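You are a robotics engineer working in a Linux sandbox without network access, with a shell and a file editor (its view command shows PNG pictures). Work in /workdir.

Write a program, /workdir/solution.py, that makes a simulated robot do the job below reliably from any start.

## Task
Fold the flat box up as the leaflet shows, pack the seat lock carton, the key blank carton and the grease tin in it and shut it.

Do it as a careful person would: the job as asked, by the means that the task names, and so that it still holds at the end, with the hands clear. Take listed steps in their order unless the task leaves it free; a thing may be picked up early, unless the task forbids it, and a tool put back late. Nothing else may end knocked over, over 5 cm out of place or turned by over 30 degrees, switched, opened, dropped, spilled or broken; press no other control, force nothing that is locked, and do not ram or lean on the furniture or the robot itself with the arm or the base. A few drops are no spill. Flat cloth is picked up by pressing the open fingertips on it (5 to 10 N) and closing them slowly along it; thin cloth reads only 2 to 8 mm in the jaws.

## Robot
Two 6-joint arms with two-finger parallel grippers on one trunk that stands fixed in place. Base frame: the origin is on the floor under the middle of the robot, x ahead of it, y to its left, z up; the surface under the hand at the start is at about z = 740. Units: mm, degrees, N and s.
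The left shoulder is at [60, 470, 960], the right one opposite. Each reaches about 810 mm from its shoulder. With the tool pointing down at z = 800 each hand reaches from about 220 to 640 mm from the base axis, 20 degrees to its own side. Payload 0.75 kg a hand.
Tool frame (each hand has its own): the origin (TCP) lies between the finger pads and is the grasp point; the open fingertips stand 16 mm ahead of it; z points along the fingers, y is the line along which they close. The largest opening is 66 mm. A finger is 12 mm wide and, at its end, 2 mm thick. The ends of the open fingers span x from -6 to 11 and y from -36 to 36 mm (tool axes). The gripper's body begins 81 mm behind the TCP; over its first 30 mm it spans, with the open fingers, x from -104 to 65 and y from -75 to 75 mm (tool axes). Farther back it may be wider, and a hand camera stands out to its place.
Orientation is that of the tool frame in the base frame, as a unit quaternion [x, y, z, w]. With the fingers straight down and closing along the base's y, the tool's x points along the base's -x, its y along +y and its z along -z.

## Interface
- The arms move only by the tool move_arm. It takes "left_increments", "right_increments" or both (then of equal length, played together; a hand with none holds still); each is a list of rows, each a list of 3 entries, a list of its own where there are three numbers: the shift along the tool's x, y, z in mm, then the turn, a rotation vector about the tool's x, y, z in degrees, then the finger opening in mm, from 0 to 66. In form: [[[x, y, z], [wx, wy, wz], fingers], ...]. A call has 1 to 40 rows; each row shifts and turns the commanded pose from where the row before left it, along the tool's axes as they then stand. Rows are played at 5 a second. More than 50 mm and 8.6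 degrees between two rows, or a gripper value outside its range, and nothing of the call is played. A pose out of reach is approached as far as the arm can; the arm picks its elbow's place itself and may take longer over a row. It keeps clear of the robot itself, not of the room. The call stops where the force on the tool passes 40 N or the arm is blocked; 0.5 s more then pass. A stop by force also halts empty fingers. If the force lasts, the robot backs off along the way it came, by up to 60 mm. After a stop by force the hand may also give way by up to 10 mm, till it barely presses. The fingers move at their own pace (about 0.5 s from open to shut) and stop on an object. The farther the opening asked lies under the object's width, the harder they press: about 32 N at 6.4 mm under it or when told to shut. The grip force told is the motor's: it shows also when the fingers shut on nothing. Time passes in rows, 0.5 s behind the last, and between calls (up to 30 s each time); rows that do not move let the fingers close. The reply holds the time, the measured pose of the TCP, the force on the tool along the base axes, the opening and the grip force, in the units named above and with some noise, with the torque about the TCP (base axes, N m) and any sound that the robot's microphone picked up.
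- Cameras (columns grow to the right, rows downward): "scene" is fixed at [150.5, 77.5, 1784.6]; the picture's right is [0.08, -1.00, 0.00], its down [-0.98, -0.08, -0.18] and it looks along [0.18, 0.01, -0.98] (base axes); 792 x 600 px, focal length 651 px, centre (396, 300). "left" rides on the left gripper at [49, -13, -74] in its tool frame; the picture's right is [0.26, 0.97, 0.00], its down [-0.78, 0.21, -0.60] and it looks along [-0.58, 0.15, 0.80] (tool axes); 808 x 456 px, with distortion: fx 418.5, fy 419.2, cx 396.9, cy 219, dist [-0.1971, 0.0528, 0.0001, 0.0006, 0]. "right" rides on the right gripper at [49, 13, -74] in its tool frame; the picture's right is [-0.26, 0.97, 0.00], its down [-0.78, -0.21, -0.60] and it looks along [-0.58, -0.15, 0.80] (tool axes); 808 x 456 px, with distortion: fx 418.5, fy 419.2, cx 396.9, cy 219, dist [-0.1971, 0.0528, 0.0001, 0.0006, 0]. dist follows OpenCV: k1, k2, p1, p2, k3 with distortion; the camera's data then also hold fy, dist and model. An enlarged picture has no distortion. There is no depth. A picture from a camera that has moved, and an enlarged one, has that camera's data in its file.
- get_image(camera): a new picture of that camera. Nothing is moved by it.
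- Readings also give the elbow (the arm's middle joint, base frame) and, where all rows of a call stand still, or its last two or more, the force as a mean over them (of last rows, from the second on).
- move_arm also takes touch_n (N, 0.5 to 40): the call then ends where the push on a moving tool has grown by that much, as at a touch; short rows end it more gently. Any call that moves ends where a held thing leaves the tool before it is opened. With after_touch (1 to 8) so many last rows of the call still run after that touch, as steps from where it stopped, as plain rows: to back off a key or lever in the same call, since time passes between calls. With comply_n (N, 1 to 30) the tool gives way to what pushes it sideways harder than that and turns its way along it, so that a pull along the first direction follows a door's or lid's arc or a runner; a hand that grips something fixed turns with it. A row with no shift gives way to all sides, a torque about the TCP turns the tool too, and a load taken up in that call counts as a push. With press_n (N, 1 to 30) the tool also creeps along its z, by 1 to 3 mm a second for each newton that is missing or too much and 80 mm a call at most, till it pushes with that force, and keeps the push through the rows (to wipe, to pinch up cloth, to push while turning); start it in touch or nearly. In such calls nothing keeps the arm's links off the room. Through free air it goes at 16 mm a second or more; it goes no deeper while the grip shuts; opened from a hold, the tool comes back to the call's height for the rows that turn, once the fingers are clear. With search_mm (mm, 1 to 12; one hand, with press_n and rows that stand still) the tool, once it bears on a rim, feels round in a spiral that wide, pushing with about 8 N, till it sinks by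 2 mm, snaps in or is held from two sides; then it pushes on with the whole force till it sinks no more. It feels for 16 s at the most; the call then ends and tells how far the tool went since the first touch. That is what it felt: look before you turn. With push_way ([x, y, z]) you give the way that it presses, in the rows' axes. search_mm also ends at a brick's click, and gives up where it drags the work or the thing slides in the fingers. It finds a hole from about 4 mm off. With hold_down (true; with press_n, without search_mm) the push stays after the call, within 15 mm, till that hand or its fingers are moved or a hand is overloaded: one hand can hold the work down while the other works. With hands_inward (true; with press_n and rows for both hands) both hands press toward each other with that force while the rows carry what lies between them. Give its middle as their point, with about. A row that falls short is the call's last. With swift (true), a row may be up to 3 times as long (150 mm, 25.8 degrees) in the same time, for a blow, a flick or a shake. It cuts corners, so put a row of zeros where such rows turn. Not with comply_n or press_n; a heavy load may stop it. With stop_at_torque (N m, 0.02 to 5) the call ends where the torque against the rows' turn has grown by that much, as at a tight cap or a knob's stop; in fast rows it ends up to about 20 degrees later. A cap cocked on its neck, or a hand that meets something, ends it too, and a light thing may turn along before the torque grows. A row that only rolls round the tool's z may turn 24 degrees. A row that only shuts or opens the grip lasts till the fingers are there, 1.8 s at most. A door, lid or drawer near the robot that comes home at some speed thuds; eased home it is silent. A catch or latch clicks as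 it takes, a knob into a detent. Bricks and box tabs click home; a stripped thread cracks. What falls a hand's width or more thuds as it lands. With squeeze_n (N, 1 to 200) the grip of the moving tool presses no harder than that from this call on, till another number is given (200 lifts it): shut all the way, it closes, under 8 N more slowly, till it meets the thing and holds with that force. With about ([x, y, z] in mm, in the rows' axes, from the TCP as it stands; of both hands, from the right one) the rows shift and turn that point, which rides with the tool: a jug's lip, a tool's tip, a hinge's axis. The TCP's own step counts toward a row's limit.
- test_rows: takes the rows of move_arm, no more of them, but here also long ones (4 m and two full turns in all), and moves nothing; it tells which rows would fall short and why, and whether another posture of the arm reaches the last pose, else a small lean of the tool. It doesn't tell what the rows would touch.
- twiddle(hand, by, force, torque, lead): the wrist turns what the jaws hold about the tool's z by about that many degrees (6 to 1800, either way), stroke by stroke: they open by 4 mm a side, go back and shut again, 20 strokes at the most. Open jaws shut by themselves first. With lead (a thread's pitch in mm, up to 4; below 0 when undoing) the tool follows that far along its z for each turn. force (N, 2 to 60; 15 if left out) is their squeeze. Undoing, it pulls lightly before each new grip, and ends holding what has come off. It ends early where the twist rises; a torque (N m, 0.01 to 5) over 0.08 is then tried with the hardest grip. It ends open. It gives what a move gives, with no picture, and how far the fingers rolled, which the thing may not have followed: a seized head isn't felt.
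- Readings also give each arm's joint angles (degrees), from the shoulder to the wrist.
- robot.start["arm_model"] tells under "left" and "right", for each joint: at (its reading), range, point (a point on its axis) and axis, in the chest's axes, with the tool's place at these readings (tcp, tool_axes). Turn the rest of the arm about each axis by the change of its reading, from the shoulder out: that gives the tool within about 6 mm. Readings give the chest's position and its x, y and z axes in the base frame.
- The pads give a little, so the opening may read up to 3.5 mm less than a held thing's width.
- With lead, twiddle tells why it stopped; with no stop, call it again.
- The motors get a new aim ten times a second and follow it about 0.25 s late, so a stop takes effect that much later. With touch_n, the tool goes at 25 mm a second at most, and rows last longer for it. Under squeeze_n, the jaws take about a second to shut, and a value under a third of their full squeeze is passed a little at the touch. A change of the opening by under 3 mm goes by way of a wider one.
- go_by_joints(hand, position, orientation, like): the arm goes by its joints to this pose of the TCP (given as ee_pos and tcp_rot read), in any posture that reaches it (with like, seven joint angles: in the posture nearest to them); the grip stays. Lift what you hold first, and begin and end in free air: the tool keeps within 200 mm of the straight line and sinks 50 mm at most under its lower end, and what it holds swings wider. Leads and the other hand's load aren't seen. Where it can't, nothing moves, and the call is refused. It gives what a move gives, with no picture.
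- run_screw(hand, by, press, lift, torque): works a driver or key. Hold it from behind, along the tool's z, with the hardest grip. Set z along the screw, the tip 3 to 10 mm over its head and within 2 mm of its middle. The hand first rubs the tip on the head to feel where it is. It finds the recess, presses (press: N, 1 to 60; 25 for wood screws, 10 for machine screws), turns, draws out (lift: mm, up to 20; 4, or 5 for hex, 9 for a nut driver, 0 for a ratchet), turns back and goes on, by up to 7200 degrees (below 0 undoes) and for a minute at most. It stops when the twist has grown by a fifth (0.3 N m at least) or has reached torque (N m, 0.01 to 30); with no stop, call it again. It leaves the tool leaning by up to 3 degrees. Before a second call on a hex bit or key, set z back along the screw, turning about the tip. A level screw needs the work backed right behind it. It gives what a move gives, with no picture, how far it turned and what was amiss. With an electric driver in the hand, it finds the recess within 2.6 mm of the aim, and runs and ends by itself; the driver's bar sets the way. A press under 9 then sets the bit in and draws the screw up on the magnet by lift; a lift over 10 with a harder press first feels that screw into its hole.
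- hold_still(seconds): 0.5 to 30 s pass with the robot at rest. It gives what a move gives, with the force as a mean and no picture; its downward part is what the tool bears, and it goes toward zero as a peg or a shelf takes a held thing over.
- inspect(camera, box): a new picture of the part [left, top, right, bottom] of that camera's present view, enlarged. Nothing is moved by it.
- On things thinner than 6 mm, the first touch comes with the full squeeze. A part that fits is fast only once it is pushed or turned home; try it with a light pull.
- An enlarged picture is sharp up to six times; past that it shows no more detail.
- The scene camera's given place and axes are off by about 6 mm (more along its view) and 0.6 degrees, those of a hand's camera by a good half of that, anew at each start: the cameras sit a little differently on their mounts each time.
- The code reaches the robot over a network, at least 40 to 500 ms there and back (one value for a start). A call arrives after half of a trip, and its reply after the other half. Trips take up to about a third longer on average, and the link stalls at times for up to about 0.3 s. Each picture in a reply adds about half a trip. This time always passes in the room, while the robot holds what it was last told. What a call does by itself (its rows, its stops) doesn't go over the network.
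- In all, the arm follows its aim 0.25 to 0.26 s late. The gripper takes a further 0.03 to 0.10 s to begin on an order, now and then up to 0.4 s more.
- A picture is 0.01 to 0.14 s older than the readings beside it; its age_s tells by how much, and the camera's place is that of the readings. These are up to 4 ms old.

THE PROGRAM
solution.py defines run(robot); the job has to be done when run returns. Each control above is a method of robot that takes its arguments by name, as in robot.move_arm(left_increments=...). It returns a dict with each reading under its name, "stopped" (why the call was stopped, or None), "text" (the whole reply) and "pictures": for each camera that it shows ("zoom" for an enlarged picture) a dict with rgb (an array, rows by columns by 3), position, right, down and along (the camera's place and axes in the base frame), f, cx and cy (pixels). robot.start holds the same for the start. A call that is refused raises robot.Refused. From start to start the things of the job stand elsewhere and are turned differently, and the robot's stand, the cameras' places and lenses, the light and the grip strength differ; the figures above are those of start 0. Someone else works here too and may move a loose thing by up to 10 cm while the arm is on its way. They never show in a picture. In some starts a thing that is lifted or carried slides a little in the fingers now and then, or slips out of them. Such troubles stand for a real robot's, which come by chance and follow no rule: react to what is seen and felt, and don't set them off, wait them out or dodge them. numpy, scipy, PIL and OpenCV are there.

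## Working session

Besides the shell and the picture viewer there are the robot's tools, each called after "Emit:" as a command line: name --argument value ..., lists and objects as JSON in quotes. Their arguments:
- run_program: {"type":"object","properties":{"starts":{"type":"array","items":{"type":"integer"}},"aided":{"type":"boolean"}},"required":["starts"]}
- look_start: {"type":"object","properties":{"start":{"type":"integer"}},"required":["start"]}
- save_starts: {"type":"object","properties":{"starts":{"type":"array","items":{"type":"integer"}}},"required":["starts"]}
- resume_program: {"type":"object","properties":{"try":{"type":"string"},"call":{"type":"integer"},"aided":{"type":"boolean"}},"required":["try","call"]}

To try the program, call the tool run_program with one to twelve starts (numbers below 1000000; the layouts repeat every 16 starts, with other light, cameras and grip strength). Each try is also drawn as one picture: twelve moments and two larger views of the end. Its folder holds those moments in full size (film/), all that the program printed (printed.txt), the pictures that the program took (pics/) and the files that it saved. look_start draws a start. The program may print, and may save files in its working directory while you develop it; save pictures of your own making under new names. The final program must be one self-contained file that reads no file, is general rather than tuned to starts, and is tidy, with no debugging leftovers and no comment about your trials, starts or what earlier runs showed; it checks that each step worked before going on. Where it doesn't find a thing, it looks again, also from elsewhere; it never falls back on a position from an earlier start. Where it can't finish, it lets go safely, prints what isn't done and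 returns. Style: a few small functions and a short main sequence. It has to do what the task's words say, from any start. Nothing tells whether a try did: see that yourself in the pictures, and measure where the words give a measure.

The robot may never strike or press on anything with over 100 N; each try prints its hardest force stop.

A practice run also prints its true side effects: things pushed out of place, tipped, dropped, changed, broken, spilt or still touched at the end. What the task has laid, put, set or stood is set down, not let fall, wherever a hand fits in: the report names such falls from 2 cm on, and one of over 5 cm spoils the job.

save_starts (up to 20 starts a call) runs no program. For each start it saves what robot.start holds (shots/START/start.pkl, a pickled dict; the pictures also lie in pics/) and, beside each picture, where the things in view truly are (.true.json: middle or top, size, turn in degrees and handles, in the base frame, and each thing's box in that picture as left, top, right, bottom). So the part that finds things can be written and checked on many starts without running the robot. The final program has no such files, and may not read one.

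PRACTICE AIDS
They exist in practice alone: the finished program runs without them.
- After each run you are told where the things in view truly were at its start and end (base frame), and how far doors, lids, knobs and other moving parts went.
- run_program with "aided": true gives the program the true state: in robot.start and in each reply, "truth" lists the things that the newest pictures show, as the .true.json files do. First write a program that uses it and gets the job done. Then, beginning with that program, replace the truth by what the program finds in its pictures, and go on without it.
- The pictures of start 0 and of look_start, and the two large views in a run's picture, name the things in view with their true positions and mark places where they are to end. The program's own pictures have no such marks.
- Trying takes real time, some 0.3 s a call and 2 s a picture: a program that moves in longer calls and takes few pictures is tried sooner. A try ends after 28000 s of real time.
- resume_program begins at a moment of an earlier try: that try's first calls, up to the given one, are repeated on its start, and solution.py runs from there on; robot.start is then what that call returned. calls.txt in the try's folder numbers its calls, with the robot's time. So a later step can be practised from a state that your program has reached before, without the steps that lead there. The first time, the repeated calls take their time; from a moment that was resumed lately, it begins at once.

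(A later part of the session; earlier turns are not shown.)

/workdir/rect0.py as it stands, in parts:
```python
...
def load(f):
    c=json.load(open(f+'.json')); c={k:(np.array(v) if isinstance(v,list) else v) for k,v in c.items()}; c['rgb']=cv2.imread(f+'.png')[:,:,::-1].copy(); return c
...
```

```bash
cd /workdir && cat sk2.py; for f in e15 e21 e22 e23 e24 e25 e26; do echo "#### $f"; cat $f.py; done
```

```text
def hold(s,h,x,y,z=2.8,lean=33,F=15,w=0,R=None):
    b=s.b; R=tool(h,lean,s.B[:,0]) if R is None else R; T=s.W(x,y,z); s.travel(h,tcp(R,T+6*UP),R,w)
    s.held=h; s.brace=lambda f=0*UP,k=1:(tcp(R,T),R,w,-F*k*UP+f,T)
    b.play({h:[s.brace(k=k) for k in (0,.35,.7,1)]}); b.rep(h,'hold')
def ear2(s,h,sx,end=174,lean=22):
    b=s.b; u=s.B[:,0]*sx; v=s.B[:,1]; R=tool(h,lean,u); H=s.W(81.5*sx,65.7,1.4)
    def st(e,F,o=0):
        c,si=cs(e); d=c*v-si*u; n=c*u+si*v; P=H+20*UP+np.interp(e,[90,170],[40,44])*d+(1.4+o)*n
        T=P+n*max(-(FINGERS(28)@R.T)@n); return (T-R@[TIPX,0,TIPZ],R,0,-F*n,T)
    s.travel(h,*st(62,0,6)[:3])
    s.push(h,[st(e,1.5) for e in np.linspace(70,end,9)]+[st(end,3)]); b.rep(h,'end'); s.peek()
    s.push(h,[st(e,0,2) for e in np.linspace(end,80,6)]); b.go(h,b.cmd[h][0]+60*UP); s.look('ear')
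def drag(s,h,x,y,yaw):
    b=s.b; C,y0=s.C,np.degrees(np.arctan2(s.B[1,0],s.B[0,0]))
    def st(k,w,z=0):
        B=Rz(y0+k*(yaw-y0)); R=B@Rx(3)@DOWN; return C+k*(np.array([x,y,740])-C)+B@[0,-65.7,42+z]-R@[TIPX,0,0],R,w
    s.travel(h,*st(0,30)); b.play({h:[st(0,0)]*2},squeeze_n=12); b.rep(h,'grip'); s.peek()
    n=int(np.hypot(x-C[0],y-C[1])/15+abs(yaw-y0)/4)+2
    b.play({h:[st(k,0) for k in np.linspace(0,1,n)]}); b.rep(h,'drag'); s.peek()
    b.play({h:[st(1,30),st(1,30,20),st(1,30,45)]},squeeze_n=200); s.look('dragged')
def item(s,name):
    r=s.b.r.get_image(camera='scene'); t=[t for t in r['truth'] if t['name']==name][0]; print(t); return np.array(t['centre']),t['yaw'],t['size']
def carry(s,h,c,yaw,size,to,yaw2,lean=15):
    b=s.b
    def st(c,yaw,w,z=0):
        y=Rz(yaw)[:,1]; R=tool(h,lean,y); return np.array([c[0],c[1],c[2]+z])-R@[TIPX,0,TIPZ-7],R,w
    s.travel(h,*st(c,yaw,60)); b.play({h:[st(c,yaw,0)]*2},squeeze_n=15); b.rep(h,'grip')
    s.travel(h,*st(to,yaw2,0,2)); b.play({h:[st(to,yaw2,0),st(to,yaw2,size[1]+12),st(to,yaw2,size[1]+12,30),st(to,yaw2,size[1]+12,70)]},squeeze_n=200)
def wing(s,h,sx,end=176):
    b=s.b; u=s.B[:,0]*sx; H=s.W(76.9*sx,198,1.4); L=39.1; r=29
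    st,edge=s.bites(h,H,u,L,s.finger(h,u,33),14,42,5.5)
    s.push(h,[edge(a,o,n,f) for a,o,n,f in ((8,4,8,1),(16,5,8,3),(25,5,7,4),(35,5,6,4),(45,5,5,4),(55,6,3,4),(70,8,1,3),(90,10,0,3))]); b.rep(h,'90'); s.peek()
    face=lambda a,F:st(H+r*arc(u,a)-1.4*arc(u,a+90),F*arc(u,a+90),25)
    s.push(h,[face(a,4) for a in np.linspace(90,end,8)]+[face(end,6)]); b.rep(h,'end'); s.peek()
    s.push(h,[face(a,0) for a in np.linspace(end,70,7)]); b.go(h,b.cmd[h][0]+60*UP); s.look('free')
def flap(s,h,end=100):
    b=s.b; u=s.B[:,1]; H=s.W(0,244,1.4); L=38.6
    def st(T,F=0*UP,w=60,lean=8): R=s.B@Rx(-lean)@DOWN; return tcp(R,T,w,1),R,w,F,T
    s.bites(h,H,u,L,st,11,42,5)
    def edge(a,o,N,Ft):
        T=H+L*arc(u,a)-1.4*arc(u,a+90)-o*UP; T[2]=max(T[2],740); return st(T,-N*arc(u,a)+Ft*arc(u,a+90),np.interp(a,[20,70],[60,25]),np.interp(a,[30,90],[8,20]))
    s.push(h,[edge(a,o,n,f) for a,o,n,f in ((8,4,8,1),(16,5,8,3),(25,5,7,4),(35,5,6,4),(45,5,5,4),(55,6,3,4),(70,8,1,3),(90,10,0,3),(end,10,0,3))]); b.rep(h,'end'); s.peek()
    s.push(h,[edge(a,8,0,0) for a in np.linspace(end,35,6)]); b.go(h,b.cmd[h][0]+60*UP); s.look('free')
def chain(back,lid,flap=None,d=0,n=1.4):
    p=np.array([69.2,1.4])+47*np.array(cs(back)); a=back+lid
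    if flap is not None: p=p+127.8*np.array(cs(a)); a+=flap
    c,si=cs(a); return p+d*np.array([c,si])+n*np.array([si,-c]),np.array([-si,c])
def shove(s,h,back,lid,d,n,lean,F):
    R=tool(h,lean,s.B[:,0]); p,v=chain(back,lid,None,d,n); T=s.W(0,*p); v=s.B@[0,*v]
    x=TIPX+5*np.clip((R[:,0]@v)*4,-1,1); return T-R@[x,0,TIPZ],R,0,F*v,T
def rise(s,h):
    b=s.b; P=lambda *a:shove(s,h,*a)
    s.travel(h,*P(0,0,175,-17,55,0)[:3])
    s.push(h,[P(*a) for a in ((0,0,155,-16,55,0),(0,0,142,-15,55,.5),(4,3,138,-9,56,1),(10,6,134,-4,58,1),(18,8,130,0,60,1),(28,8,124,2,63,1),(38,8,118,2,65,1))]); b.rep(h,'38'); s.peek()
    s.push(h,[P(a,7,112,1.4,l,1) for a,l in ((48,65),(58,62),(68,59),(78,56),(88,53),(93,50))]); b.rep(h,'93'); s.peek()
    s.push(h,[P(a,0,118,1.4,l,0) for a,l in ((90,53),(80,56),(70,59),(60,62),(50,65),(40,65))]+[P(38,0,150,5,65,0)]); s.look('risen')
def grip(s,h,w,**kw):
    b=s.b; b.last=b.r.move_arm(**{h+'_increments':[[[0,0,0],[0,0,0],w]]},**kw); b.w[h]=w
def place(s,h,name,x,y,turn,leans=(-20,-10,0,10,20)):
    b=s.b; c,yaw,size=item(s,name); by=np.degrees(np.arctan2(s.B[1,0],s.B[0,0]))+turn; to=s.W(x,y,2.8+size[2]/2); best=None
    def st(c,yaw,lean,w,z=0):
        R=Rz(yaw)@Ry(lean)@DOWN; return c+z*UP-R@[TIPX,0,TIPZ-4],R,w
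    ys=(by,) if 'tin' in name else (yaw,yaw+180)
    _,y1,y2,lean=max((min(margin(h,*st(c,y1,l,0)[:2]),margin(h,*st(to,y2,l,0)[:2]),20)-abs(l)*.3-abs(ik(h,*st(c,y1,0,0)[:2])[5])*.01,y1,y2,l) for y1 in ys for y2 in (by,) for l in leans); print(_,y1,y2,lean)
    s.travel(h,*st(c,y1,lean,62)); grip(s,h,0,squeeze_n=15); b.rep(h,'grip')
    s.travel(h,*st(to,y2,lean,0,1),z=940); b.play({h:[st(to,y2,lean,0,-1)]}); b.rep(h,'set')
    grip(s,h,size[1]+6); b.rep(h,'open'); s.peek(); b.play({h:[st(to,y2,lean,size[1]+8,z) for z in (0,20,50,90,130)]},squeeze_n=200); item(s,name)
def rise(s,h):
    b=s.b
    def st(back,fl,w,d=26,pull=0):
        p,v=chain(back,min(back*.3,5),fl,d,0); R=s.B@Rx(back+min(back*.3,5)+fl-90)@DOWN; T=s.W(0,*p); c,si=cs(back)
        return T-R@[TIPX,0,TIPZ-8],R,w,s.B@[0,pull*c-si*min(pull,1),pull*si+c*min(pull,1)],T
    s.travel(h,*st(0,46,22,62)[:3]); b.go(h,st(0,46,22)[0],step=12); grip(s,h,0); b.rep(h,'grip'); s.peek()
    s.push(h,[st(a,f,0,26,1.5) for a,f in ((3,46),(8,46),(14,46),(22,46),(30,46))]); b.rep(h,'30'); s.peek()
    s.push(h,[st(a,f,0,26,1.5) for a,f in ((38,46),(46,44),(54,40),(62,34),(70,28))]); b.rep(h,'70'); s.peek()
    s.push(h,[st(a,f,0,26,0) for a,f in ((62,36),(54,44),(46,52),(38,52),(32,50))]); grip(s,h,25); s.peek()
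    b.go(h,st(32,50,25,75)[0]); s.look('risen')
def shut(s,h,g):
    b=s.b; P=lambda *a:shove(s,h,*a)
    s.travel(h,*P(22,0,175,8,65,0)[:3],z=960)
    s.push(h,[P(*a) for a in ((20,0,150,8,65,0),(20,0,115,8,65,0),(28,2,112,4,65,.3),(38,3,110,2,65,.5),(48,4,108,1.4,65,.7),(58,5,106,1.4,62,.8))]); b.rep(h,'58'); s.peek()
    s.push(h,[P(a,l,102,1.4,e,1) for a,l,e in ((68,6,59),(78,7,56),(86,8,53),(91,12,50),(90,22,48),(90,32,48))]); b.rep(h,'32'); s.peek()
    s.push(h,[P(89,l,d,1.4,e,1) for l,d,e in ((42,96,48),(49,93,49),(55,90,50))]); b.rep(h,'60'); s.peek()
def tuck(s,h,g):
    b=s.b
    def st(a,fl,d,lean,back=85,n=1.4,k=1,down=0,w=31):
        R=s.B@Rx(lean)@DOWN; p,v=chain(back,a-back,fl,d,n); T=s.W(0,*p); Fn=k*.12*np.clip((fl-42)/48,0,1)/d*1000; Ft=k*(120-Fn*(d+128*cs(fl)[0]))/(128*cs(fl)[1])
        return T-R@[TIPX,-w/2,TIPZ-1],R,w,s.B@[0,*(Fn*v+Ft*np.array([v[1],-v[0]]))]-down*UP,T
    b.go(h,b.cmd[h][0]+s.B@[0,-45,25]); b.go(h,st(144,41,28,40,89,24)[0]+s.B@[0,-35,0],st(144,41,28,40)[1],31); b.go(h,st(144,41,28,40,89,13)[0]); b.rep(h,'over'); s.peek()
    b.play({h:[st(144,41,28,40,89,6,0),st(144,44,28,40,89,1.4,.3),st(145,50,28,40,88,1.4,.6),st(146,57,28,40,86)]}); b.rep(h,'57'); s.peek()
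    Rg=tool(g,45,s.B[:,0]); back=lambda y,z,F=0*UP:(s.W(0,y,z)-Rg@[-2,0,TIPZ],Rg,50,F,s.W(0,y,z))
    b.go(g,b.cmd[g][0]+s.B@[0,25,20]); b.go(g,back(95,85)[0],Rg,50); b.go(g,back(82,40)[0]); b.go(g,back(73,36)[0]); b.rep(g,'back'); s.peek()
    def both(P):
        b.play({h:P,g:[back(72,36,-.7*e[3]*[1,1,0]) for e in P]}); b.rep(h); b.rep(g); s.peek()
    both([st(*a) for a in ((146,67,27,35),(146,77,26,30),(146,87,25,25),(146,97,24,22),(146,106,24,20))])
    both([st(a,f,24,l,down=.5) for a,f,l in ((151,106,24),(156,106,29),(160,105,33))])
    both([st(a,f,24,l,down=.8) for a,f,l in ((164,103,37),(168,100,40))])
    def top(a,lean,F,Fy=0,w=48,n=1.4):
        R=s.B@Rx(lean)@DOWN; T=s.W(0,*chain(86,a-86,None,104,n)[0]); return T-R@[TIPX,w/2,TIPZ],R,w,s.B@[0,Fy,-F],T
    both([top(*a) for a in ((168,32,2,3,33),(168,24,2,1.5,37),(168,15,2,0,42),(168,6,2,0))])
    both([top(*a) for a in ((172,3,3),(176,0,4),(180,0,5),(183,0,7))])
    both([top(*a) for a in ((182,0,3),(180,0,0),(180,0,0,0,48,10),(180,0,0,0,48,40))])
    b.go(g,b.cmd[g][0]+s.B@[0,30,40]); s.look('shut'); b.last=b.r.hold_still(seconds=20); s.look('later')
#### e15
def run(robot):
    j=Job(robot); b=j.b; j.slide(395,20,0); sides(j)
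    j.away('left'); j.hold('right',0,-40); j.look()
    for sx in (1,-1): j.ear('left',sx,1)
    j.away('right'); j.hold('left',0,30); j.look()
    for sx in (1,-1): j.ear('right',sx,-1)
    j.front('right'); j.roll('right')
#### e21
def run(robot):
    j=Job(robot); b=j.b
    for h in SIGN: b.resync(h)
    j.away('right'); j.hold('left',0,35); j.look()
    j.front('right'); lift(j,'right'); release(j); j.look()
    earhold(j,'left'); j.look(); roll2(j,'right')
    release(j); j.look('end')
#### e22
def run(robot):
    j=Job(robot); b=j.b
    b.resync('left',[0,30,30]); b.resync('right')
    j.away('left'); hold(j,'right',0,-66,50,33,12,60); j.look()
    for sx in (1,-1): ear2(j,'left',sx)
    j.away('left'); release(j); j.away('right'); park(b,'right')
    c,yaw,size=item(j,'key blank carton'); carry(j,'right',c,yaw,size,[450,-380,c[2]],yaw)
    j.look(); drag(j,'right',395,-110,0)
    for sx in (1,-1):
        hold(j,'right',-35*sx,182,lean=35); wing(j,'left',sx); j.away('left'); release(j); j.look()
#### e23
def run(robot):
    j=Job(robot); b=j.b
    b.resync('left'); b.resync('right')
    hold(j,'right',0,152,F=11,R=j.B@Rx(28)@DOWN); flap(j,'left'); j.away('left'); release(j); j.look()
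    drag(j,'right',395,-10,0)
    hold(j,'right',0,-66,50,40,12,60); j.look(); rise(j,'left'); release(j); b.go('left',b.cmd['left'][0]+[0,30,100]); park(b,'left'); park(b,'right'); j.look()
    place(j,'right','seat lock carton',0,36,0); park(b,'right')
    place(j,'right','key blank carton',-33,-20,0); park(b,'right')
    place(j,'left','grease tin',36,-17,90,(20,-20)); park(b,'left'); j.look('packed')
#### e24
def run(robot):
    j=Job(robot); b=j.b
    b.resync('left'); b.resync('right')
    hold(j,'right',0,15,F=11,R=j.B@Rx(19)@DOWN); j.look(); rise(j,'left'); release(j); park(b,'left'); park(b,'right'); j.look()
    place(j,'right','seat lock carton',0,36,0); park(b,'right')
    place(j,'right','key blank carton',-33,-20,0); park(b,'right')
    place(j,'left','grease tin',30,-17,90,(20,-20)); park(b,'left'); j.look('packed')
    hold(j,'right',0,-66,50,45,12,60); j.look(); shut(j,'left','right')
#### e25
def run(robot):
    j=Job(robot); b=j.b
    b.resync('left'); b.resync('right')
    place(j,'right','seat lock carton',0,36,0); park(b,'right')
    place(j,'right','key blank carton',36,-20,0); park(b,'right')
    place(j,'left','grease tin',-33,-17,90,(20,-20)); park(b,'left'); j.look('packed')
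    hold(j,'right',0,-66,50,45,12,60); j.look(); shut(j,'left','right')
    tuck(j,'right','left'); park(b,'left'); park(b,'right'); j.look('end')
#### e26
def run(robot):
    j=Job(robot); b=j.b
    b.resync('left'); b.resync('right')
    hold(j,'right',0,-63,50,45,14,60); j.look(); shut(j,'left','right')
    tuck(j,'right','left'); park(b,'left'); park(b,'right'); j.look('end')
```

```bash
cd /workdir && for f in vis v2 v4 e3 lay mont t3; do echo "#### $f"; cat $f.py; done; ls shots/0 shots/0/pics; ls runs | tail -5
```

```text
#### vis
from scipy.optimize import least_squares
from scipy import ndimage
def prepare(c):
    if 'tan' not in c:
        g=cv2.GaussianBlur(c['rgb'].astype(np.float32),(0,0),.8)
        c['tan']=np.log((g[...,0]+4)/(g[...,2]+4))
        v=g[...,0]; c['dark']=cv2.dilate((v<.42*np.percentile(v,75)).astype(np.uint8),np.ones((3,3))).astype(np.float32)
    return c
def sample(im,uv,out=0):
    uv=uv.astype(np.float32); return cv2.remap(im,uv[...,0],uv[...,1],cv2.INTER_LINEAR,borderMode=cv2.BORDER_CONSTANT,borderValue=out)
def edge_samples(poly,step=5,trim=1.5):
    P=[];N=[]
    for a,b in zip(poly,np.roll(poly,-1,0)):
        L=np.linalg.norm(b-a)
        if L<5: continue
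        t=(b-a)/L
        for s in np.linspace(trim+.5,L-trim-.5,max(1,int(L/step))+1): P.append(a+t*s); N.append([t[1],-t[0]])
    return np.array(P),np.array(N)
EP,EN=edge_samples(OUTLINE)
for s in (1,-1):
    p,n=edge_samples(np.array([(s*44.8+a,b) for a,b in ((-18.4,-64.5),(-18.4,-59.7),(18.4,-59.7),(18.4,-64.5))]))
    #EP=np.vstack([EP,p]);EN=np.vstack([EN,n])
EP=np.c_[EP,0*EP[:,0]];EN=np.c_[EN,0*EN[:,0]]
def find_edges(c,T,P,N,reach):
    prepare(c); uv=project(c,P,T); tg=project(c,P+np.cross([0,0,1],N),T)-uv
    n=np.stack([tg[:,1],-tg[:,0]],1); n/=np.linalg.norm(n,axis=1)[:,None]+1e-9
    n*=np.sign(((project(c,P+N,T)-uv)*n).sum(1))[:,None]
    s=np.arange(-reach-6,reach+7.); G=uv[:,None]+n[:,None]*s[None,:,None]
    t=sample(c['tan'],G); d=sample(c['dark'],G,1)
    k=np.array([-1,-1,-1,-1,0,1,1,1,1.])/4
    g=-ndimage.correlate1d(t,k,axis=1); bad=ndimage.maximum_filter1d(d,9,axis=1)>.2
    g=g[:,5:-5]; bad=bad[:,5:-5]; s=s[5:-5]
    pk=(g[:,1:-1]>=g[:,:-2])&(g[:,1:-1]>g[:,2:])&~bad[:,1:-1]
    sc=np.where(pk,g[:,1:-1]*(1-.4*np.abs(s[1:-1])/reach),0); i=sc.argmax(1)+1; r=np.arange(len(P))
    a,b,e=g[r,i-1],g[r,i],g[r,i+1]; off=s[i]+np.clip(.5*(a-e)/(a-2*b+e-1e-9),-1,1)
    ok=(sc.max(1)>.07)&(((P-T[0])@T[1][:,2])>20)
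    return uv+n*off[:,None],n,ok
def flat_points(pose,cam):
    R=Rz(pose[2]); P=EP@R.T+[pose[0],pose[1],742.8]; N=EN@R.T
    P[:,2]-=2.8*(((cam-P)*N).sum(1)>0); return P,N
def fit_camera(c,pose,T,reaches=(50,35,20,10,5,4),prior=(8,3)):
    T0=T; x=np.zeros(6); mk=lambda x:(T0[0]+x[:3],rot(x[3:])@T0[1])
    for reach in reaches:
        P,N=flat_points(pose,mk(x)[0]); q,n,ok=find_edges(c,mk(x),P,N,reach)
        f=lambda x:np.r_[((project(c,P[ok],mk(x))-q[ok])*n[ok]).sum(1),x[:3]/prior[0]*reach/8,x[3:]/prior[1]*reach/8]
        r=least_squares(f,x,loss='cauchy',f_scale=reach/6); x=r.x
    return mk(x),(P[ok],q[ok],n[ok]),r.fun[:-6]
#### v2
exec(open('kin.py').read()); exec(open('model.py').read()); exec(open('vis.py').read())
log=pickle.load(open('runs/004_start0/cal.pkl','rb'))
pose=(374,86,9.15); out=[]
for e in log[1:]:
    c=e[2]['pictures'][e[0]]; T0=cam_pose(c); T,m,res=fit_camera(c,pose,T0)
    h=e[0]; p=np.array(e[1][h+'_ee_pos']); dR=T[1]@T0[1].T; pt=T[0]+dR@(p-T0[0])
    q=np.delete(e[1][h+'_joint angles'],2)
    out.append((h,q,p,Rot.from_quat(e[1][h+'_tcp_rot']).as_matrix(),T0,T,m,{k:v for k,v in c.items() if k not in('rgb','tan','dark')},res))
    if len(out)%3==0: print(h[0],len(res),'%.2f'%np.median(np.abs(res)),'dp',pt-p,'dr',rotvec(dR),q.round())
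pickle.dump(out,open('fits0.pkl','wb'))
#### v4
for f in ('kin','model','vis','cal'): exec(open(f+'.py').read())
import sys
np.set_printoptions(precision=2,suppress=True,linewidth=200)
F=pickle.load(open(sys.argv[1],'rb')); X={}
sig=np.array([2]*6+[5]*3+[.5]*3+[3.3]*3+[.35]*3)
for h in ('right','left'):
    G=[e for e in F if e[0]==h and np.median(np.abs(e[8]))<.3 and len(e[8])>70 and np.linalg.norm(e[5][0]-e[4][0])<25]
    def f(x):
        r=[]
        for e in G:
            _,q,p,R,T0,T,m,c,res=e; pt,Rt=to_true(h,p,R,x)
            T=pt+Rt@(R.T@(T0[0]-p)+x[12:15]),Rt@rot(x[15:18])@R.T@T0[1]
            P,q,n=m; r.append(((project(c,P[::3],T)-q[::3])*n[::3]).sum(1))
        return np.concatenate(r+[x/sig*1.5])
    r=least_squares(f,np.zeros(18),loss='soft_l1',max_nfev=25); print(h,np.median(np.abs(r.fun)),r.x); X[h]=r.x.round(3).tolist()
open('cal0.py','w').write('CAL={h:np.array(v) for h,v in %r.items()}\n'%X)
#### e3
def run(robot):
    Z={h:np.zeros(18) for h in SIGN}; b=Bot(robot,Z); log=[]
    for k,(P,R) in enumerate((([330,-250,850],DOWN),([450,-50,830],rot([10,0,0])@DOWN),([400,-150,830],rot([0,25,0])@Rz(90)@DOWN))):
        M=np.diag([1,-1,1.]); T={'right':(np.array(P,float),R),'left':(M@P+[0,150*(k==1),0],M@R@np.diag([1,-1,1.]))}
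        b.play({h:b.line(b.cmd[h],T[h],66) for h in SIGN}); q0={h:ik(h,*T[h]) for h in SIGN}
        seq=[-2.5,-1,0,1,2,1.7,1.4,1.1,.8,.5,.2,-.1,-.5,-1,-2,-2,'h',-1.7,-1.4,-1.1,-.8,-.5,-.2,.1,.5,1,2,2,'h']
        for d in seq:
            if d=='h': b.last=robot.hold_still(seconds=5)
            else: b.play({h:[(*fk(h,q0[h]+d*np.array([1,1,-1,1,1,1])),66)] for h in SIGN}); dd=d
            log.append((k,dd,{h:(q0[h],ik(h,*b.raw[h]),ik(h,*b.read(h)),np.delete(b.last[h+'_joint angles'],2),b.last[h+'_wrist_force']) for h in SIGN}))
    pickle.dump(log,open('log.pkl','wb'))
#### lay
for f in ('kin','model'): exec(open(f+'.py').read())
import json,glob
L={}
for s in range(16):
    D={}
    for f in sorted(glob.glob(f'shots/{s}/pics/*.true.json')):
        T=json.load(open(f))
        for t in (T if isinstance(T,list) else T['things']): D[t['name']]=t
    L[s]={k:(D[n]['centre'][0],D[n]['centre'][1],D[n]['yaw']) for k,n in (('box','flat box'),('blue','seat lock carton'),('yel','key blank carton'),('tin','grease tin')) if n in D}
    print(s,L[s],[k for k in D if not k.startswith('flat') and k not in ('seat lock carton','key blank carton','grease tin')])
pickle.dump(L,open('lay.pkl','wb'))
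# rectified top views
ims=[]
for s in range(16):
    st=pickle.load(open(f'shots/{s}/start.pkl','rb')); c=st['pictures']['scene']
    xs=np.arange(780,100,-2.6); ys=np.arange(620,-620,-2.6); X,Y=np.meshgrid(xs,ys,indexing='ij')
    uv=project(c,np.stack([X,Y,X*0+741],-1)).astype(np.float32)
    im=cv2.remap(np.ascontiguousarray(c['rgb']),uv[...,0],uv[...,1],cv2.INTER_LINEAR)
    px=lambda x,y:(int((620-y)/2.6),int((780-x)/2.6))
    for x in (200,400,600): cv2.line(im,px(x,620),px(x,-620),(0,255,0),1)
    cv2.line(im,px(780,0),px(100,0),(0,255,0),1)
    for k,v in L[s].items(): cv2.circle(im,px(*v[:2]),4,(255,0,255),-1)
    cv2.putText(im,str(s),(5,20),0,.7,(255,0,0),2); ims.append(im)
W=np.vstack([np.hstack(ims[i:i+4]) for i in range(0,16,4)]); cv2.imwrite('pics/lay.png',W[...,::-1])
#### mont
import sys
from PIL import Image
def mont(files,out,cols=2,scale=1.0):
    ims=[Image.open(f).convert('RGB') for f in files]
    w=int(max(i.width for i in ims)*scale);h=int(max(i.height for i in ims)*scale)
    W=Image.new('RGB',(w*cols,h*((len(ims)+cols-1)//cols)))
    for k,i in enumerate(ims): W.paste(i.resize((int(i.width*scale),int(i.height*scale)),Image.LANCZOS),((k%cols)*w,(k//cols)*h))
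    W.save(out)
if __name__=='__main__': mont(sys.argv[3:],'/workdir/pics/m.png',int(sys.argv[1]),float(sys.argv[2]))
#### t3
for f in 'kin.py model.py cal.py cal0.py bot.py col.py'.split(): exec(open(f).read())
def arc(u,a): c,s=cs(a); return c*u+s*UP
X,Y=np.eye(3)[:2]
ang=dict(front=90,top=90,inner=90,**{k+n:90 for k in('side','fear','bear','wing') for n in '+-'})
C=np.array([395,-110,740.]); H=C+[0,244,1.4]
for kind,lean,yh in (('x',33,180),('x',25,160),('a',20,150),('a',25,150),('a',30,150),('a',30,160),('a',35,165),('a',40,175),('a',45,185)):
    R=tool('right',lean,X) if kind=='x' else Rx(lean)@DOWN; hp=(tcp(R,C+[0,yh,2.8]),R,0); o=[]
    for a,r,w,l in ((0,45,60,8),(40,39,60,8),(40,39,30,8),(40,39,30,14),(100,28,25,8),(100,28,25,20),(100,28,0,25),(100,28,0,35)):
        R2=Rx(-l)@DOWN; p=(tcp(R2,H+r*arc(Y,a),w,1),R2,w); o.append(round(handsep(hp,p)[0]))
    print(kind,lean,yh,'hold margin',round(margin('right',*hp[:2])),cardsep(hp,ang,('lid',),C),o)
shots/0:
pics
start.pkl

shots/0/pics:
000_left.json
000_left.png
000_left.true.json
000_right.json
000_right.png
000_right.true.json
000_scene.json
000_scene.png
000_scene.true.json
050_start0
051_start0
052_start0
053_start0
054_start0
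```

View /workdir/pics/lay.png

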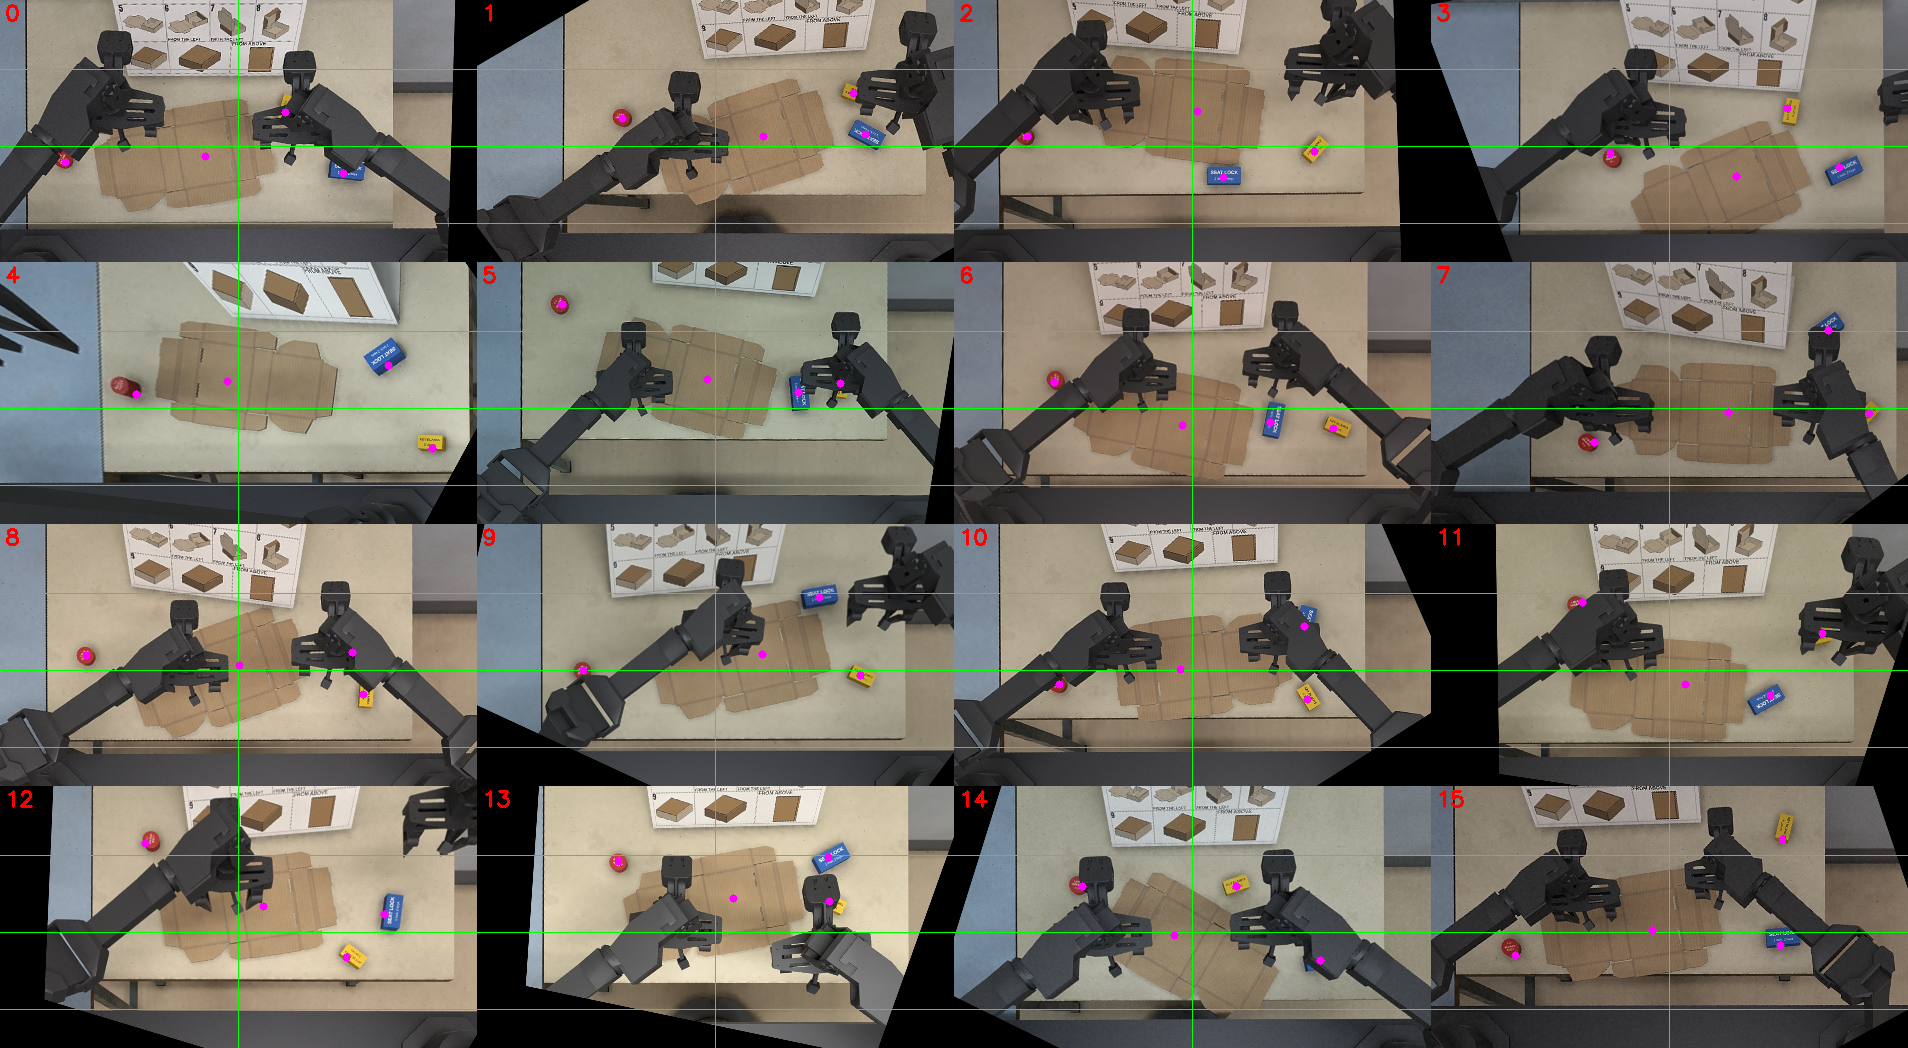

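```bash
cd /workdir && ls runs/054_start0 runs/054_start0/pics | head -60; python3 -c "
import pickle,json,glob,numpy as np
np.set_printoptions(precision=1,suppress=True,linewidth=200)
for s in range(16):
    st=pickle.load(open(f'shots/{s}/start.pkl','rb')); c=st['pictures']['scene']
    T=json.load(open(f'shots/{s}/pics/000_scene.true.json')); T=T if isinstance(T,list) else T['things']
    D={t['name']:t for t in T}
    print(s,st['chest position'],np.array(c['position']),round(c['f']),c['rgb'].shape,'dist' in c,[ (D[n]['centre'][2],D[n]['size']) for n in ('flat box','seat lock carton','key blank carton','grease tin') if n in D])
print(st.keys()); print(c.keys()); print(st['text'][:1500])
"; du -sh runs; df -h /workdir | tail -1
```

```text
runs/054_start0:
calls.txt
film
film.png
pics
printed.txt
solution.py

runs/054_start0/pics:
437_zoom.json
437_zoom.png
438_scene.json
438_scene.png
450_zoom.json
450_zoom.png
454_zoom.json
454_zoom.png
456_zoom.json
456_zoom.png
458_zoom.json
458_zoom.png
463_zoom.json
463_zoom.png
465_zoom.json
465_zoom.png
470_zoom.json
470_zoom.png
472_zoom.json
472_zoom.png
474_zoom.json
474_zoom.png
476_zoom.json
476_zoom.png
478_zoom.json
478_zoom.png
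480_zoom.json
480_zoom.png
482_zoom.json
482_zoom.png
484_zoom.json
484_zoom.png
487_zoom.json
487_zoom.png
490_zoom.json
490_zoom.png
0 [0.1, 0.0, 960.0] [ 150.5   77.5 1784.6] 651 (600, 792, 3) False [(741.0, [163.0, 138.0, 3.0]), (751.0, [85.0, 42.0, 22.0]), (749.0, [62.0, 34.0, 18.0]), (750.0, [44.0, 44.0, 20.0])]
1 [0.0, 0.0, 960.1] [ 223.1 -160.8 1739.8] 600 (600, 792, 3) False [(741.0, [163.0, 138.0, 3.0]), (751.0, [85.0, 42.0, 22.0]), (749.0, [62.0, 34.0, 18.0]), (750.0, [44.0, 44.0, 20.0])]
2 [-0.0, -0.0, 960.0] [  68.8   12.7 1756.3] 675 (600, 792, 3) False [(741.0, [163.0, 138.0, 3.0]), (751.0, [85.0, 42.0, 22.0]), (749.0, [62.0, 34.0, 18.0]), (750.0, [44.0, 44.0, 20.0])]
3 [-0.0, -0.0, 959.9] [  87.1 -186.9 1715. ] 662 (600, 792, 3) False [(741.0, [163.0, 138.0, 3.0]), (751.0, [85.0, 42.0, 22.0]), (749.0, [62.0, 34.0, 18.0]), (750.0, [44.0, 44.0, 20.0])]
4 [-0.1, 0.1, 960.1] [  61.8 -833.6 1355.2] 628 (600, 792, 3) False [(741.0, [163.0, 138.0, 3.0]), (751.0, [85.0, 42.0, 22.0]), (749.0, [62.0, 34.0, 18.0]), (750.0, [44.0, 44.0, 20.0])]
5 [-0.1, -0.1, 960.1] [ 114.1   91.9 2117.2] 824 (600, 792, 3) False [(741.0, [163.0, 138.0, 3.0]), (751.0, [85.0, 42.0, 22.0]), (749.0, [62.0, 34.0, 18.0]), (750.0, [44.0, 44.0, 20.0])]
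6 [-0.0, 0.1, 960.0] [ -26.    29.9 2107. ] 824 (600, 792, 3) False [(741.0, [163.0, 138.0, 3.0]), (751.0, [85.0, 42.0, 22.0]), (749.0, [62.0, 34.0, 18.0]), (750.0, [44.0, 44.0, 20.0])]
7 [-0.1, 0.3, 960.1] [  68.1 -299.5 1801. ] 638 (600, 792, 3) False [(741.0, [163.0, 138.0, 3.0]), (751.0, [85.0, 42.0, 22.0]), (749.0, [62.0, 34.0, 18.0]), (750.0, [44.0, 44.0, 20.0])]
8 [-0.1, -0.1, 960.0] [  -2.4  -33.1 2087.6] 824 (600, 792, 3) False [(741.0, [163.0, 138.0, 3.0]), (751.0, [85.0, 42.0, 22.0]), (749.0, [62.0, 34.0, 18.0]), (750.0, [44.0, 44.0, 20.0])]
9 [0.1, 0.0, 960.1] [ -41.3  231.6 2030.8] 824 (600, 792, 3) False [(741.0, [163.0, 138.0, 3.0]), (751.0, [85.0, 42.0, 22.0]), (749.0, [62.0, 34.0, 18.0]), (750.0, [44.0, 44.0, 20.0])]
10 [0.2, 0.0, 960.1] [  36.4 -164.9 2071.1] 824 (600, 792, 3) False [(741.0, [163.0, 138.0, 3.0]), (751.0, [85.0, 42.0, 22.0]), (749.0, [62.0, 34.0, 18.0]), (750.0, [44.0, 44.0, 20.0])]
11 [0.1, 0.0, 960.1] [  67.9   -3.2 1740.8] 824 (600, 792, 3) False [(741.0, [163.0, 138.0, 3.0]), (751.0, [85.0, 42.0, 22.0]), (749.0, [62.0, 34.0, 18.0]), (750.0, [44.0, 44.0, 20.0])]
12 [0.1, -0.1, 960.0] [  28.1   21.7 1725.3] 687 (600, 792, 3) False [(741.0, [163.0, 138.0, 3.0]), (751.0, [85.0, 42.0, 22.0]), (749.0, [62.0, 34.0, 18.0]), (750.0, [44.0, 44.0, 20.0])]
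13 [-0.0, -0.1, 960.1] [ 247.5   24.4 1721.2] 786 (600, 792, 3) False [(741.0, [163.0, 138.0, 3.0]), (751.0, [85.0, 42.0, 22.0]), (749.0, [62.0, 34.0, 18.0]), (750.0, [44.0, 44.0, 20.0])]
14 [0.1, 0.1, 960.0] [ 181.    37.4 1759.4] 625 (600, 792, 3) False [(741.0, [163.0, 138.0, 3.0]), (751.0, [85.0, 42.0, 22.0]), (749.0, [62.0, 34.0, 18.0]), (750.0, [44.0, 44.0, 20.0])]
15 [-0.0, 0.1, 960.0] [ -67.1 -181.2 2100.7] 824 (600, 792, 3) False [(741.0, [163.0, 138.0, 3.0]), (751.0, [85.0, 42.0, 22.0]), (749.0, [62.0, 34.0, 18.0]), (750.0, [44.0, 44.0, 20.0])]
dict_keys(['stopped', 'text', 'clock', 'left_ee_pos', 'left_tcp_rot', 'left_wrist_force', 'left_torque', 'left_width', 'left_grip_force', 'left_joint angles', 'left_elbow', 'right_ee_pos', 'right_tcp_rot', 'right_wrist_force', 'right_torque', 'right_width', 'right_grip_force', 'right_joint angles', 'right_elbow', 'chest position', 'chest axes', 'pictures', 'arm_model'])
dict_keys(['position', 'right', 'down', 'along', 'f', 'cx', 'cy', 'age_s', 'rgb'])
clock: 0.0
left_ee_pos: [330.3, 123.4, 1001.3]
left_tcp_rot: [0.002, 1.0, 0.006, -0.005]
left_wrist_force: [0.0, -0.8, -0.7]
left_torque: [0.0, -0.06, 0.02]
left_width: 66.0
left_grip_force: 0.0
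left_joint angles: [52.0, 16.9, 0.0, 78.6, 0.1, 85.5, 51.8]
left_elbow: [148.9, 356.1, 1230.1]
right_ee_pos: [386.3, -155.5, 978.1]
right_tcp_rot: [-0.003, 1.0, -0.005, -0.005]
right_wrist_force: [-0.6, -0.4, -0.7]
right_torque: [0.0, -0.02, 0.01]
right_width: 66.0
right_grip_force: 0.1
right_joint angles: [44.0, 20.1, 0.0, 78.1, -0.1, 82.6, 43.6]
right_elbow: [175.1, -359.0, 1220.9]
chest position: [-0.0, 0.1, 960.0]
chest axes: [[1.0, 0.0, 0.0], [0.0, 1.0, 0.0], [0.0, 0.0, 1.0]]
837M	runs
/dev/vda        252G  2.3G   79G   3% /
```

```bash
cd /workdir && ls runs/046_start0/pics/*.png | tr '\n' ' '; ls runs/026_start0/pics/*.png | tr '\n' ' '; ls runs/047_start0/pics/*.png | tr '\n' ' '; cat runs/054_start0/pics/437_zoom.json; grep '#' runs/026_start0/printed.txt | head -40
```

```text
runs/046_start0/pics/110_scene.png runs/046_start0/pics/125_zoom.png runs/046_start0/pics/131_zoom.png runs/046_start0/pics/133_zoom.png runs/046_start0/pics/136_zoom.png runs/046_start0/pics/138_zoom.png runs/046_start0/pics/140_zoom.png runs/046_start0/pics/143_zoom.png runs/046_start0/pics/146_zoom.png runs/046_start0/pics/148_zoom.png runs/046_start0/pics/151_zoom.png runs/046_start0/pics/155_zoom.png runs/046_start0/pics/157_zoom.png runs/046_start0/pics/159_zoom.png runs/046_start0/pics/161_zoom.png runs/046_start0/pics/163_zoom.png runs/046_start0/pics/165_zoom.png runs/046_start0/pics/166_zoom.png runs/046_start0/pics/171_zoom.png runs/046_start0/pics/173_zoom.png runs/046_start0/pics/175_zoom.png runs/046_start0/pics/177_zoom.png runs/046_start0/pics/179_zoom.png runs/046_start0/pics/181_zoom.png runs/046_start0/pics/184_zoom.png runs/046_start0/pics/186_zoom.png runs/046_start0/pics/188_zoom.png runs/046_start0/pics/190_zoom.png runs/046_start0/pics/192_zoom.png runs/046_start0/pics/194_zoom.png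 runs/046_start0/pics/197_zoom.png runs/026_start0/pics/000_left.png runs/026_start0/pics/000_right.png runs/026_start0/pics/000_scene.png runs/026_start0/pics/001_scene.png runs/026_start0/pics/007_zoom.png runs/026_start0/pics/010_zoom.png runs/026_start0/pics/020_zoom.png runs/026_start0/pics/023_zoom.png runs/026_start0/pics/026_zoom.png runs/026_start0/pics/029_zoom.png runs/026_start0/pics/032_zoom.png runs/026_start0/pics/043_zoom.png runs/026_start0/pics/045_zoom.png runs/026_start0/pics/049_zoom.png runs/026_start0/pics/051_zoom.png runs/026_start0/pics/055_zoom.png runs/026_start0/pics/061_zoom.png runs/026_start0/pics/065_zoom.png runs/026_start0/pics/067_zoom.png runs/026_start0/pics/071_zoom.png runs/026_start0/pics/075_zoom.png runs/026_start0/pics/077_zoom.png runs/026_start0/pics/081_zoom.png runs/026_start0/pics/087_zoom.png runs/026_start0/pics/091_zoom.png runs/026_start0/pics/093_zoom.png runs/026_start0/pics/097_zoom.png runs/026_start0/pics/100_zoom.png runs/026_start0/pics/103_zoom.png runs/026_start0/pics/106_zoom.png runs/026_start0/pics/111_zoom.png runs/026_start0/pics/113_zoom.png runs/026_start0/pics/116_zoom.png runs/026_start0/pics/118_zoom.png runs/026_start0/pics/120_zoom.png runs/026_start0/pics/122_zoom.png runs/026_start0/pics/126_zoom.png runs/026_start0/pics/128_zoom.png runs/026_start0/pics/130_zoom.png runs/026_start0/pics/132_zoom.png runs/026_start0/pics/134_zoom.png runs/026_start0/pics/136_zoom.png runs/026_start0/pics/139_zoom.png runs/026_start0/pics/141_zoom.png runs/047_start0/pics/199_zoom.png runs/047_start0/pics/200_scene.png runs/047_start0/pics/216_zoom.png runs/047_start0/pics/221_zoom.png runs/047_start0/pics/224_zoom.png runs/047_start0/pics/229_zoom.png runs/047_start0/pics/232_zoom.png runs/047_start0/pics/241_scene.png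 runs/047_start0/pics/249_zoom.png runs/047_start0/pics/253_zoom.png runs/047_start0/pics/255_zoom.png runs/047_start0/pics/257_zoom.png runs/047_start0/pics/266_zoom.png runs/047_start0/pics/268_zoom.png runs/047_start0/pics/272_zoom.png runs/047_start0/pics/274_zoom.png runs/047_start0/pics/277_zoom.png runs/047_start0/pics/282_zoom.png runs/047_start0/pics/291_zoom.png runs/047_start0/pics/293_zoom.png runs/047_start0/pics/296_zoom.png runs/047_start0/pics/298_zoom.png runs/047_start0/pics/302_zoom.png runs/047_start0/pics/307_zoom.png {"position": [150.5, 77.5, 1784.6], "right": [0.0781, -0.9969, 0.0], "down": [-0.9813, -0.0769, -0.1762], "along": [0.1757, 0.0138, -0.9843], "f": 1717.7, "cx": 311.5, "cy": 384.5, "age_s": 0.108}   # start [373.8  86.3] 9.2 0 
   #  [399.4  25.9] 1.8 0 
   # slid [399.4  25.8] 1.8 0 
   #  [398.   28.9] 3.5 0 side+:31
   #  [398.   28.9] 3.5 0 side+:10
   #  [398.  29.] 3.6 0 side+:87
   #  [398.1  29. ] 3.5 0 bear+:-1 fear+:-1 side+:135
   # free [398.  29.] 3.6 0 bear+:-1 fear+:-1 side+:70
   #  [397.2  26.9] 3.4 0 bear+:-1 fear+:-1 side+:70 side-:34
   #  [397.4  26.9] 3.5 0 bear+:-1 fear+:-1 side+:70 side-:11
   #  [397.8  27.2] 3.2 0 bear+:-1 fear+:-1 side+:70 side-:86
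   #  [397.9  27.3] 3.2 0 bear+:-1 bear-:-4 fear+:-1 fear-:-4 side+:70 side-:137
   # free [398.   27.8] 3.2 0 bear+:-1 bear-:-1 fear+:-1 fear-:-1 side+:70 side-:70
   #  [395.1  23.9] 2.8 0 bear+:-1 bear-:-1 fear+:-1 fear-:-1 side+:70 side-:70
   #  [395.   24.1] 2.8 0 bear+:92 fear+:-1 fear-:-1 side+:71 side-:70
   #  [395.   24.1] 2.8 0 bear+:136 fear+:-1 fear-:-1 side+:65 side-:70
   # ear [395.1  24.1] 2.9 0 bear+:69 fear+:-1 fear-:-1 side+:65 side-:70
   #  [395.2  24.2] 2.9 0 bear+:69 bear-:91 fear+:-1 fear-:-1 side+:65 side-:72
   #  [395.3  24.2] 2.9 0 bear+:69 bear-:139 fear+:-1 fear-:-1 side+:65 side-:66
   # ear [395.3  24.4] 2.9 0 bear+:69 bear-:71 fear+:-1 fear-:-1 side+:65 side-:66
   #  [393.7  20. ] 2.7 0 bear+:69 bear-:71 fear+:-1 fear-:-1 side+:65 side-:66
   #  [394.   19.9] 2.6 0 bear+:69 bear-:71 fear+:94 fear-:-1 side+:71 side-:66
   #  [394.   19.9] 2.6 0 bear+:69 bear-:71 fear+:136 fear-:-1 side+:65 side-:66
   # ear [394.   19.9] 2.6 0 bear+:69 bear-:71 fear+:69 fear-:-1 side+:66 side-:66
   #  [394.2  19.9] 2.6 0 bear+:69 bear-:71 fear+:69 fear-:90 side+:66 side-:72
   #  [394.2  19.9] 2.6 0 bear+:69 bear-:71 fear+:69 fear-:140 side+:66 side-:65
   # ear [394.3  19.9] 2.7 0 bear+:69 bear-:71 fear+:69 fear-:71 side+:66 side-:65
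   #  [394.2  19.8] 2.5 0 bear+:69 bear-:71 fear+:69 fear-:71 front:10 inner:29 side+:66 side-:65 top:27
   #  [394.2  19.8] 2.5 0 bear+:69 bear-:71 fear+:69 fear-:71 inner:12 side+:66 side-:65 top:10
   #  [394.2  19.8] 2.5 0 bear+:69 bear-:71 fear+:69 fear-:71 inner:12 side+:66 side-:65 top:10
   #  [394.2  19.8] 2.5 0 bear+:69 bear-:71 fear+:69 fear-:71 front:18 inner:19 side+:66 side-:65 top:19
   #  [394.2  19.8] 2.5 0 bear+:69 bear-:71 fear+:85 fear-:84 front:78 inner:21 side+:63 side-:64 top:20
   # front [394.2  19.8] 2.5 0 bear+:69 bear-:71 fear+:69 fear-:71 front:37 inner:12 side+:63 side-:64 top:11
   #  [394.2  19.8] 2.5 0 bear+:69 bear-:71 fear+:82 fear-:82 front:74 inner:16 side+:63 side-:64 top:16
   #  [394.2  19.8] 2.5 0 bear+:69 bear-:71 fear+:113 fear-:113 front:98 inner:24 side+:66 side-:66 top:22
   #  [394.7  20.3] 2.6 0 bear+:69 bear-:71 fear+:126 fear-:126 front:99 inner:31 side+:70 side-:70 top:33
   #  [396.3  22. ] 3.0 0 bear+:69 bear-:71 fear+:121 fear-:121 front:96 inner:33 side+:72 side-:72 top:37
   #  [397.4  23.1] 3.1 0 bear+:69 bear-:71 fear+:112 fear-:112 front:89 inner:33 side+:74 side-:74 top:44
   #  [397.5  23. ] 3.0 0 bear+:69 bear-:71 fear+:96 fear-:96 front:80 inner:31 side+:74 side-:74 top:46
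   #  [397.8  23.1] 3.2 0 bear+:69 bear-:71 fear+:108 fear-:108 front:95 inner:22 side+:74 side-:74 top:34
```

```bash
cd /workdir && python3 mont.py 3 0.8 runs/026_start0/pics/{010,032,087}_zoom.png runs/046_start0/pics/{125,140,146}_zoom.png runs/046_start0/pics/{166,197}_zoom.png runs/047_start0/pics/307_zoom.png
```

```text
(no output)
```

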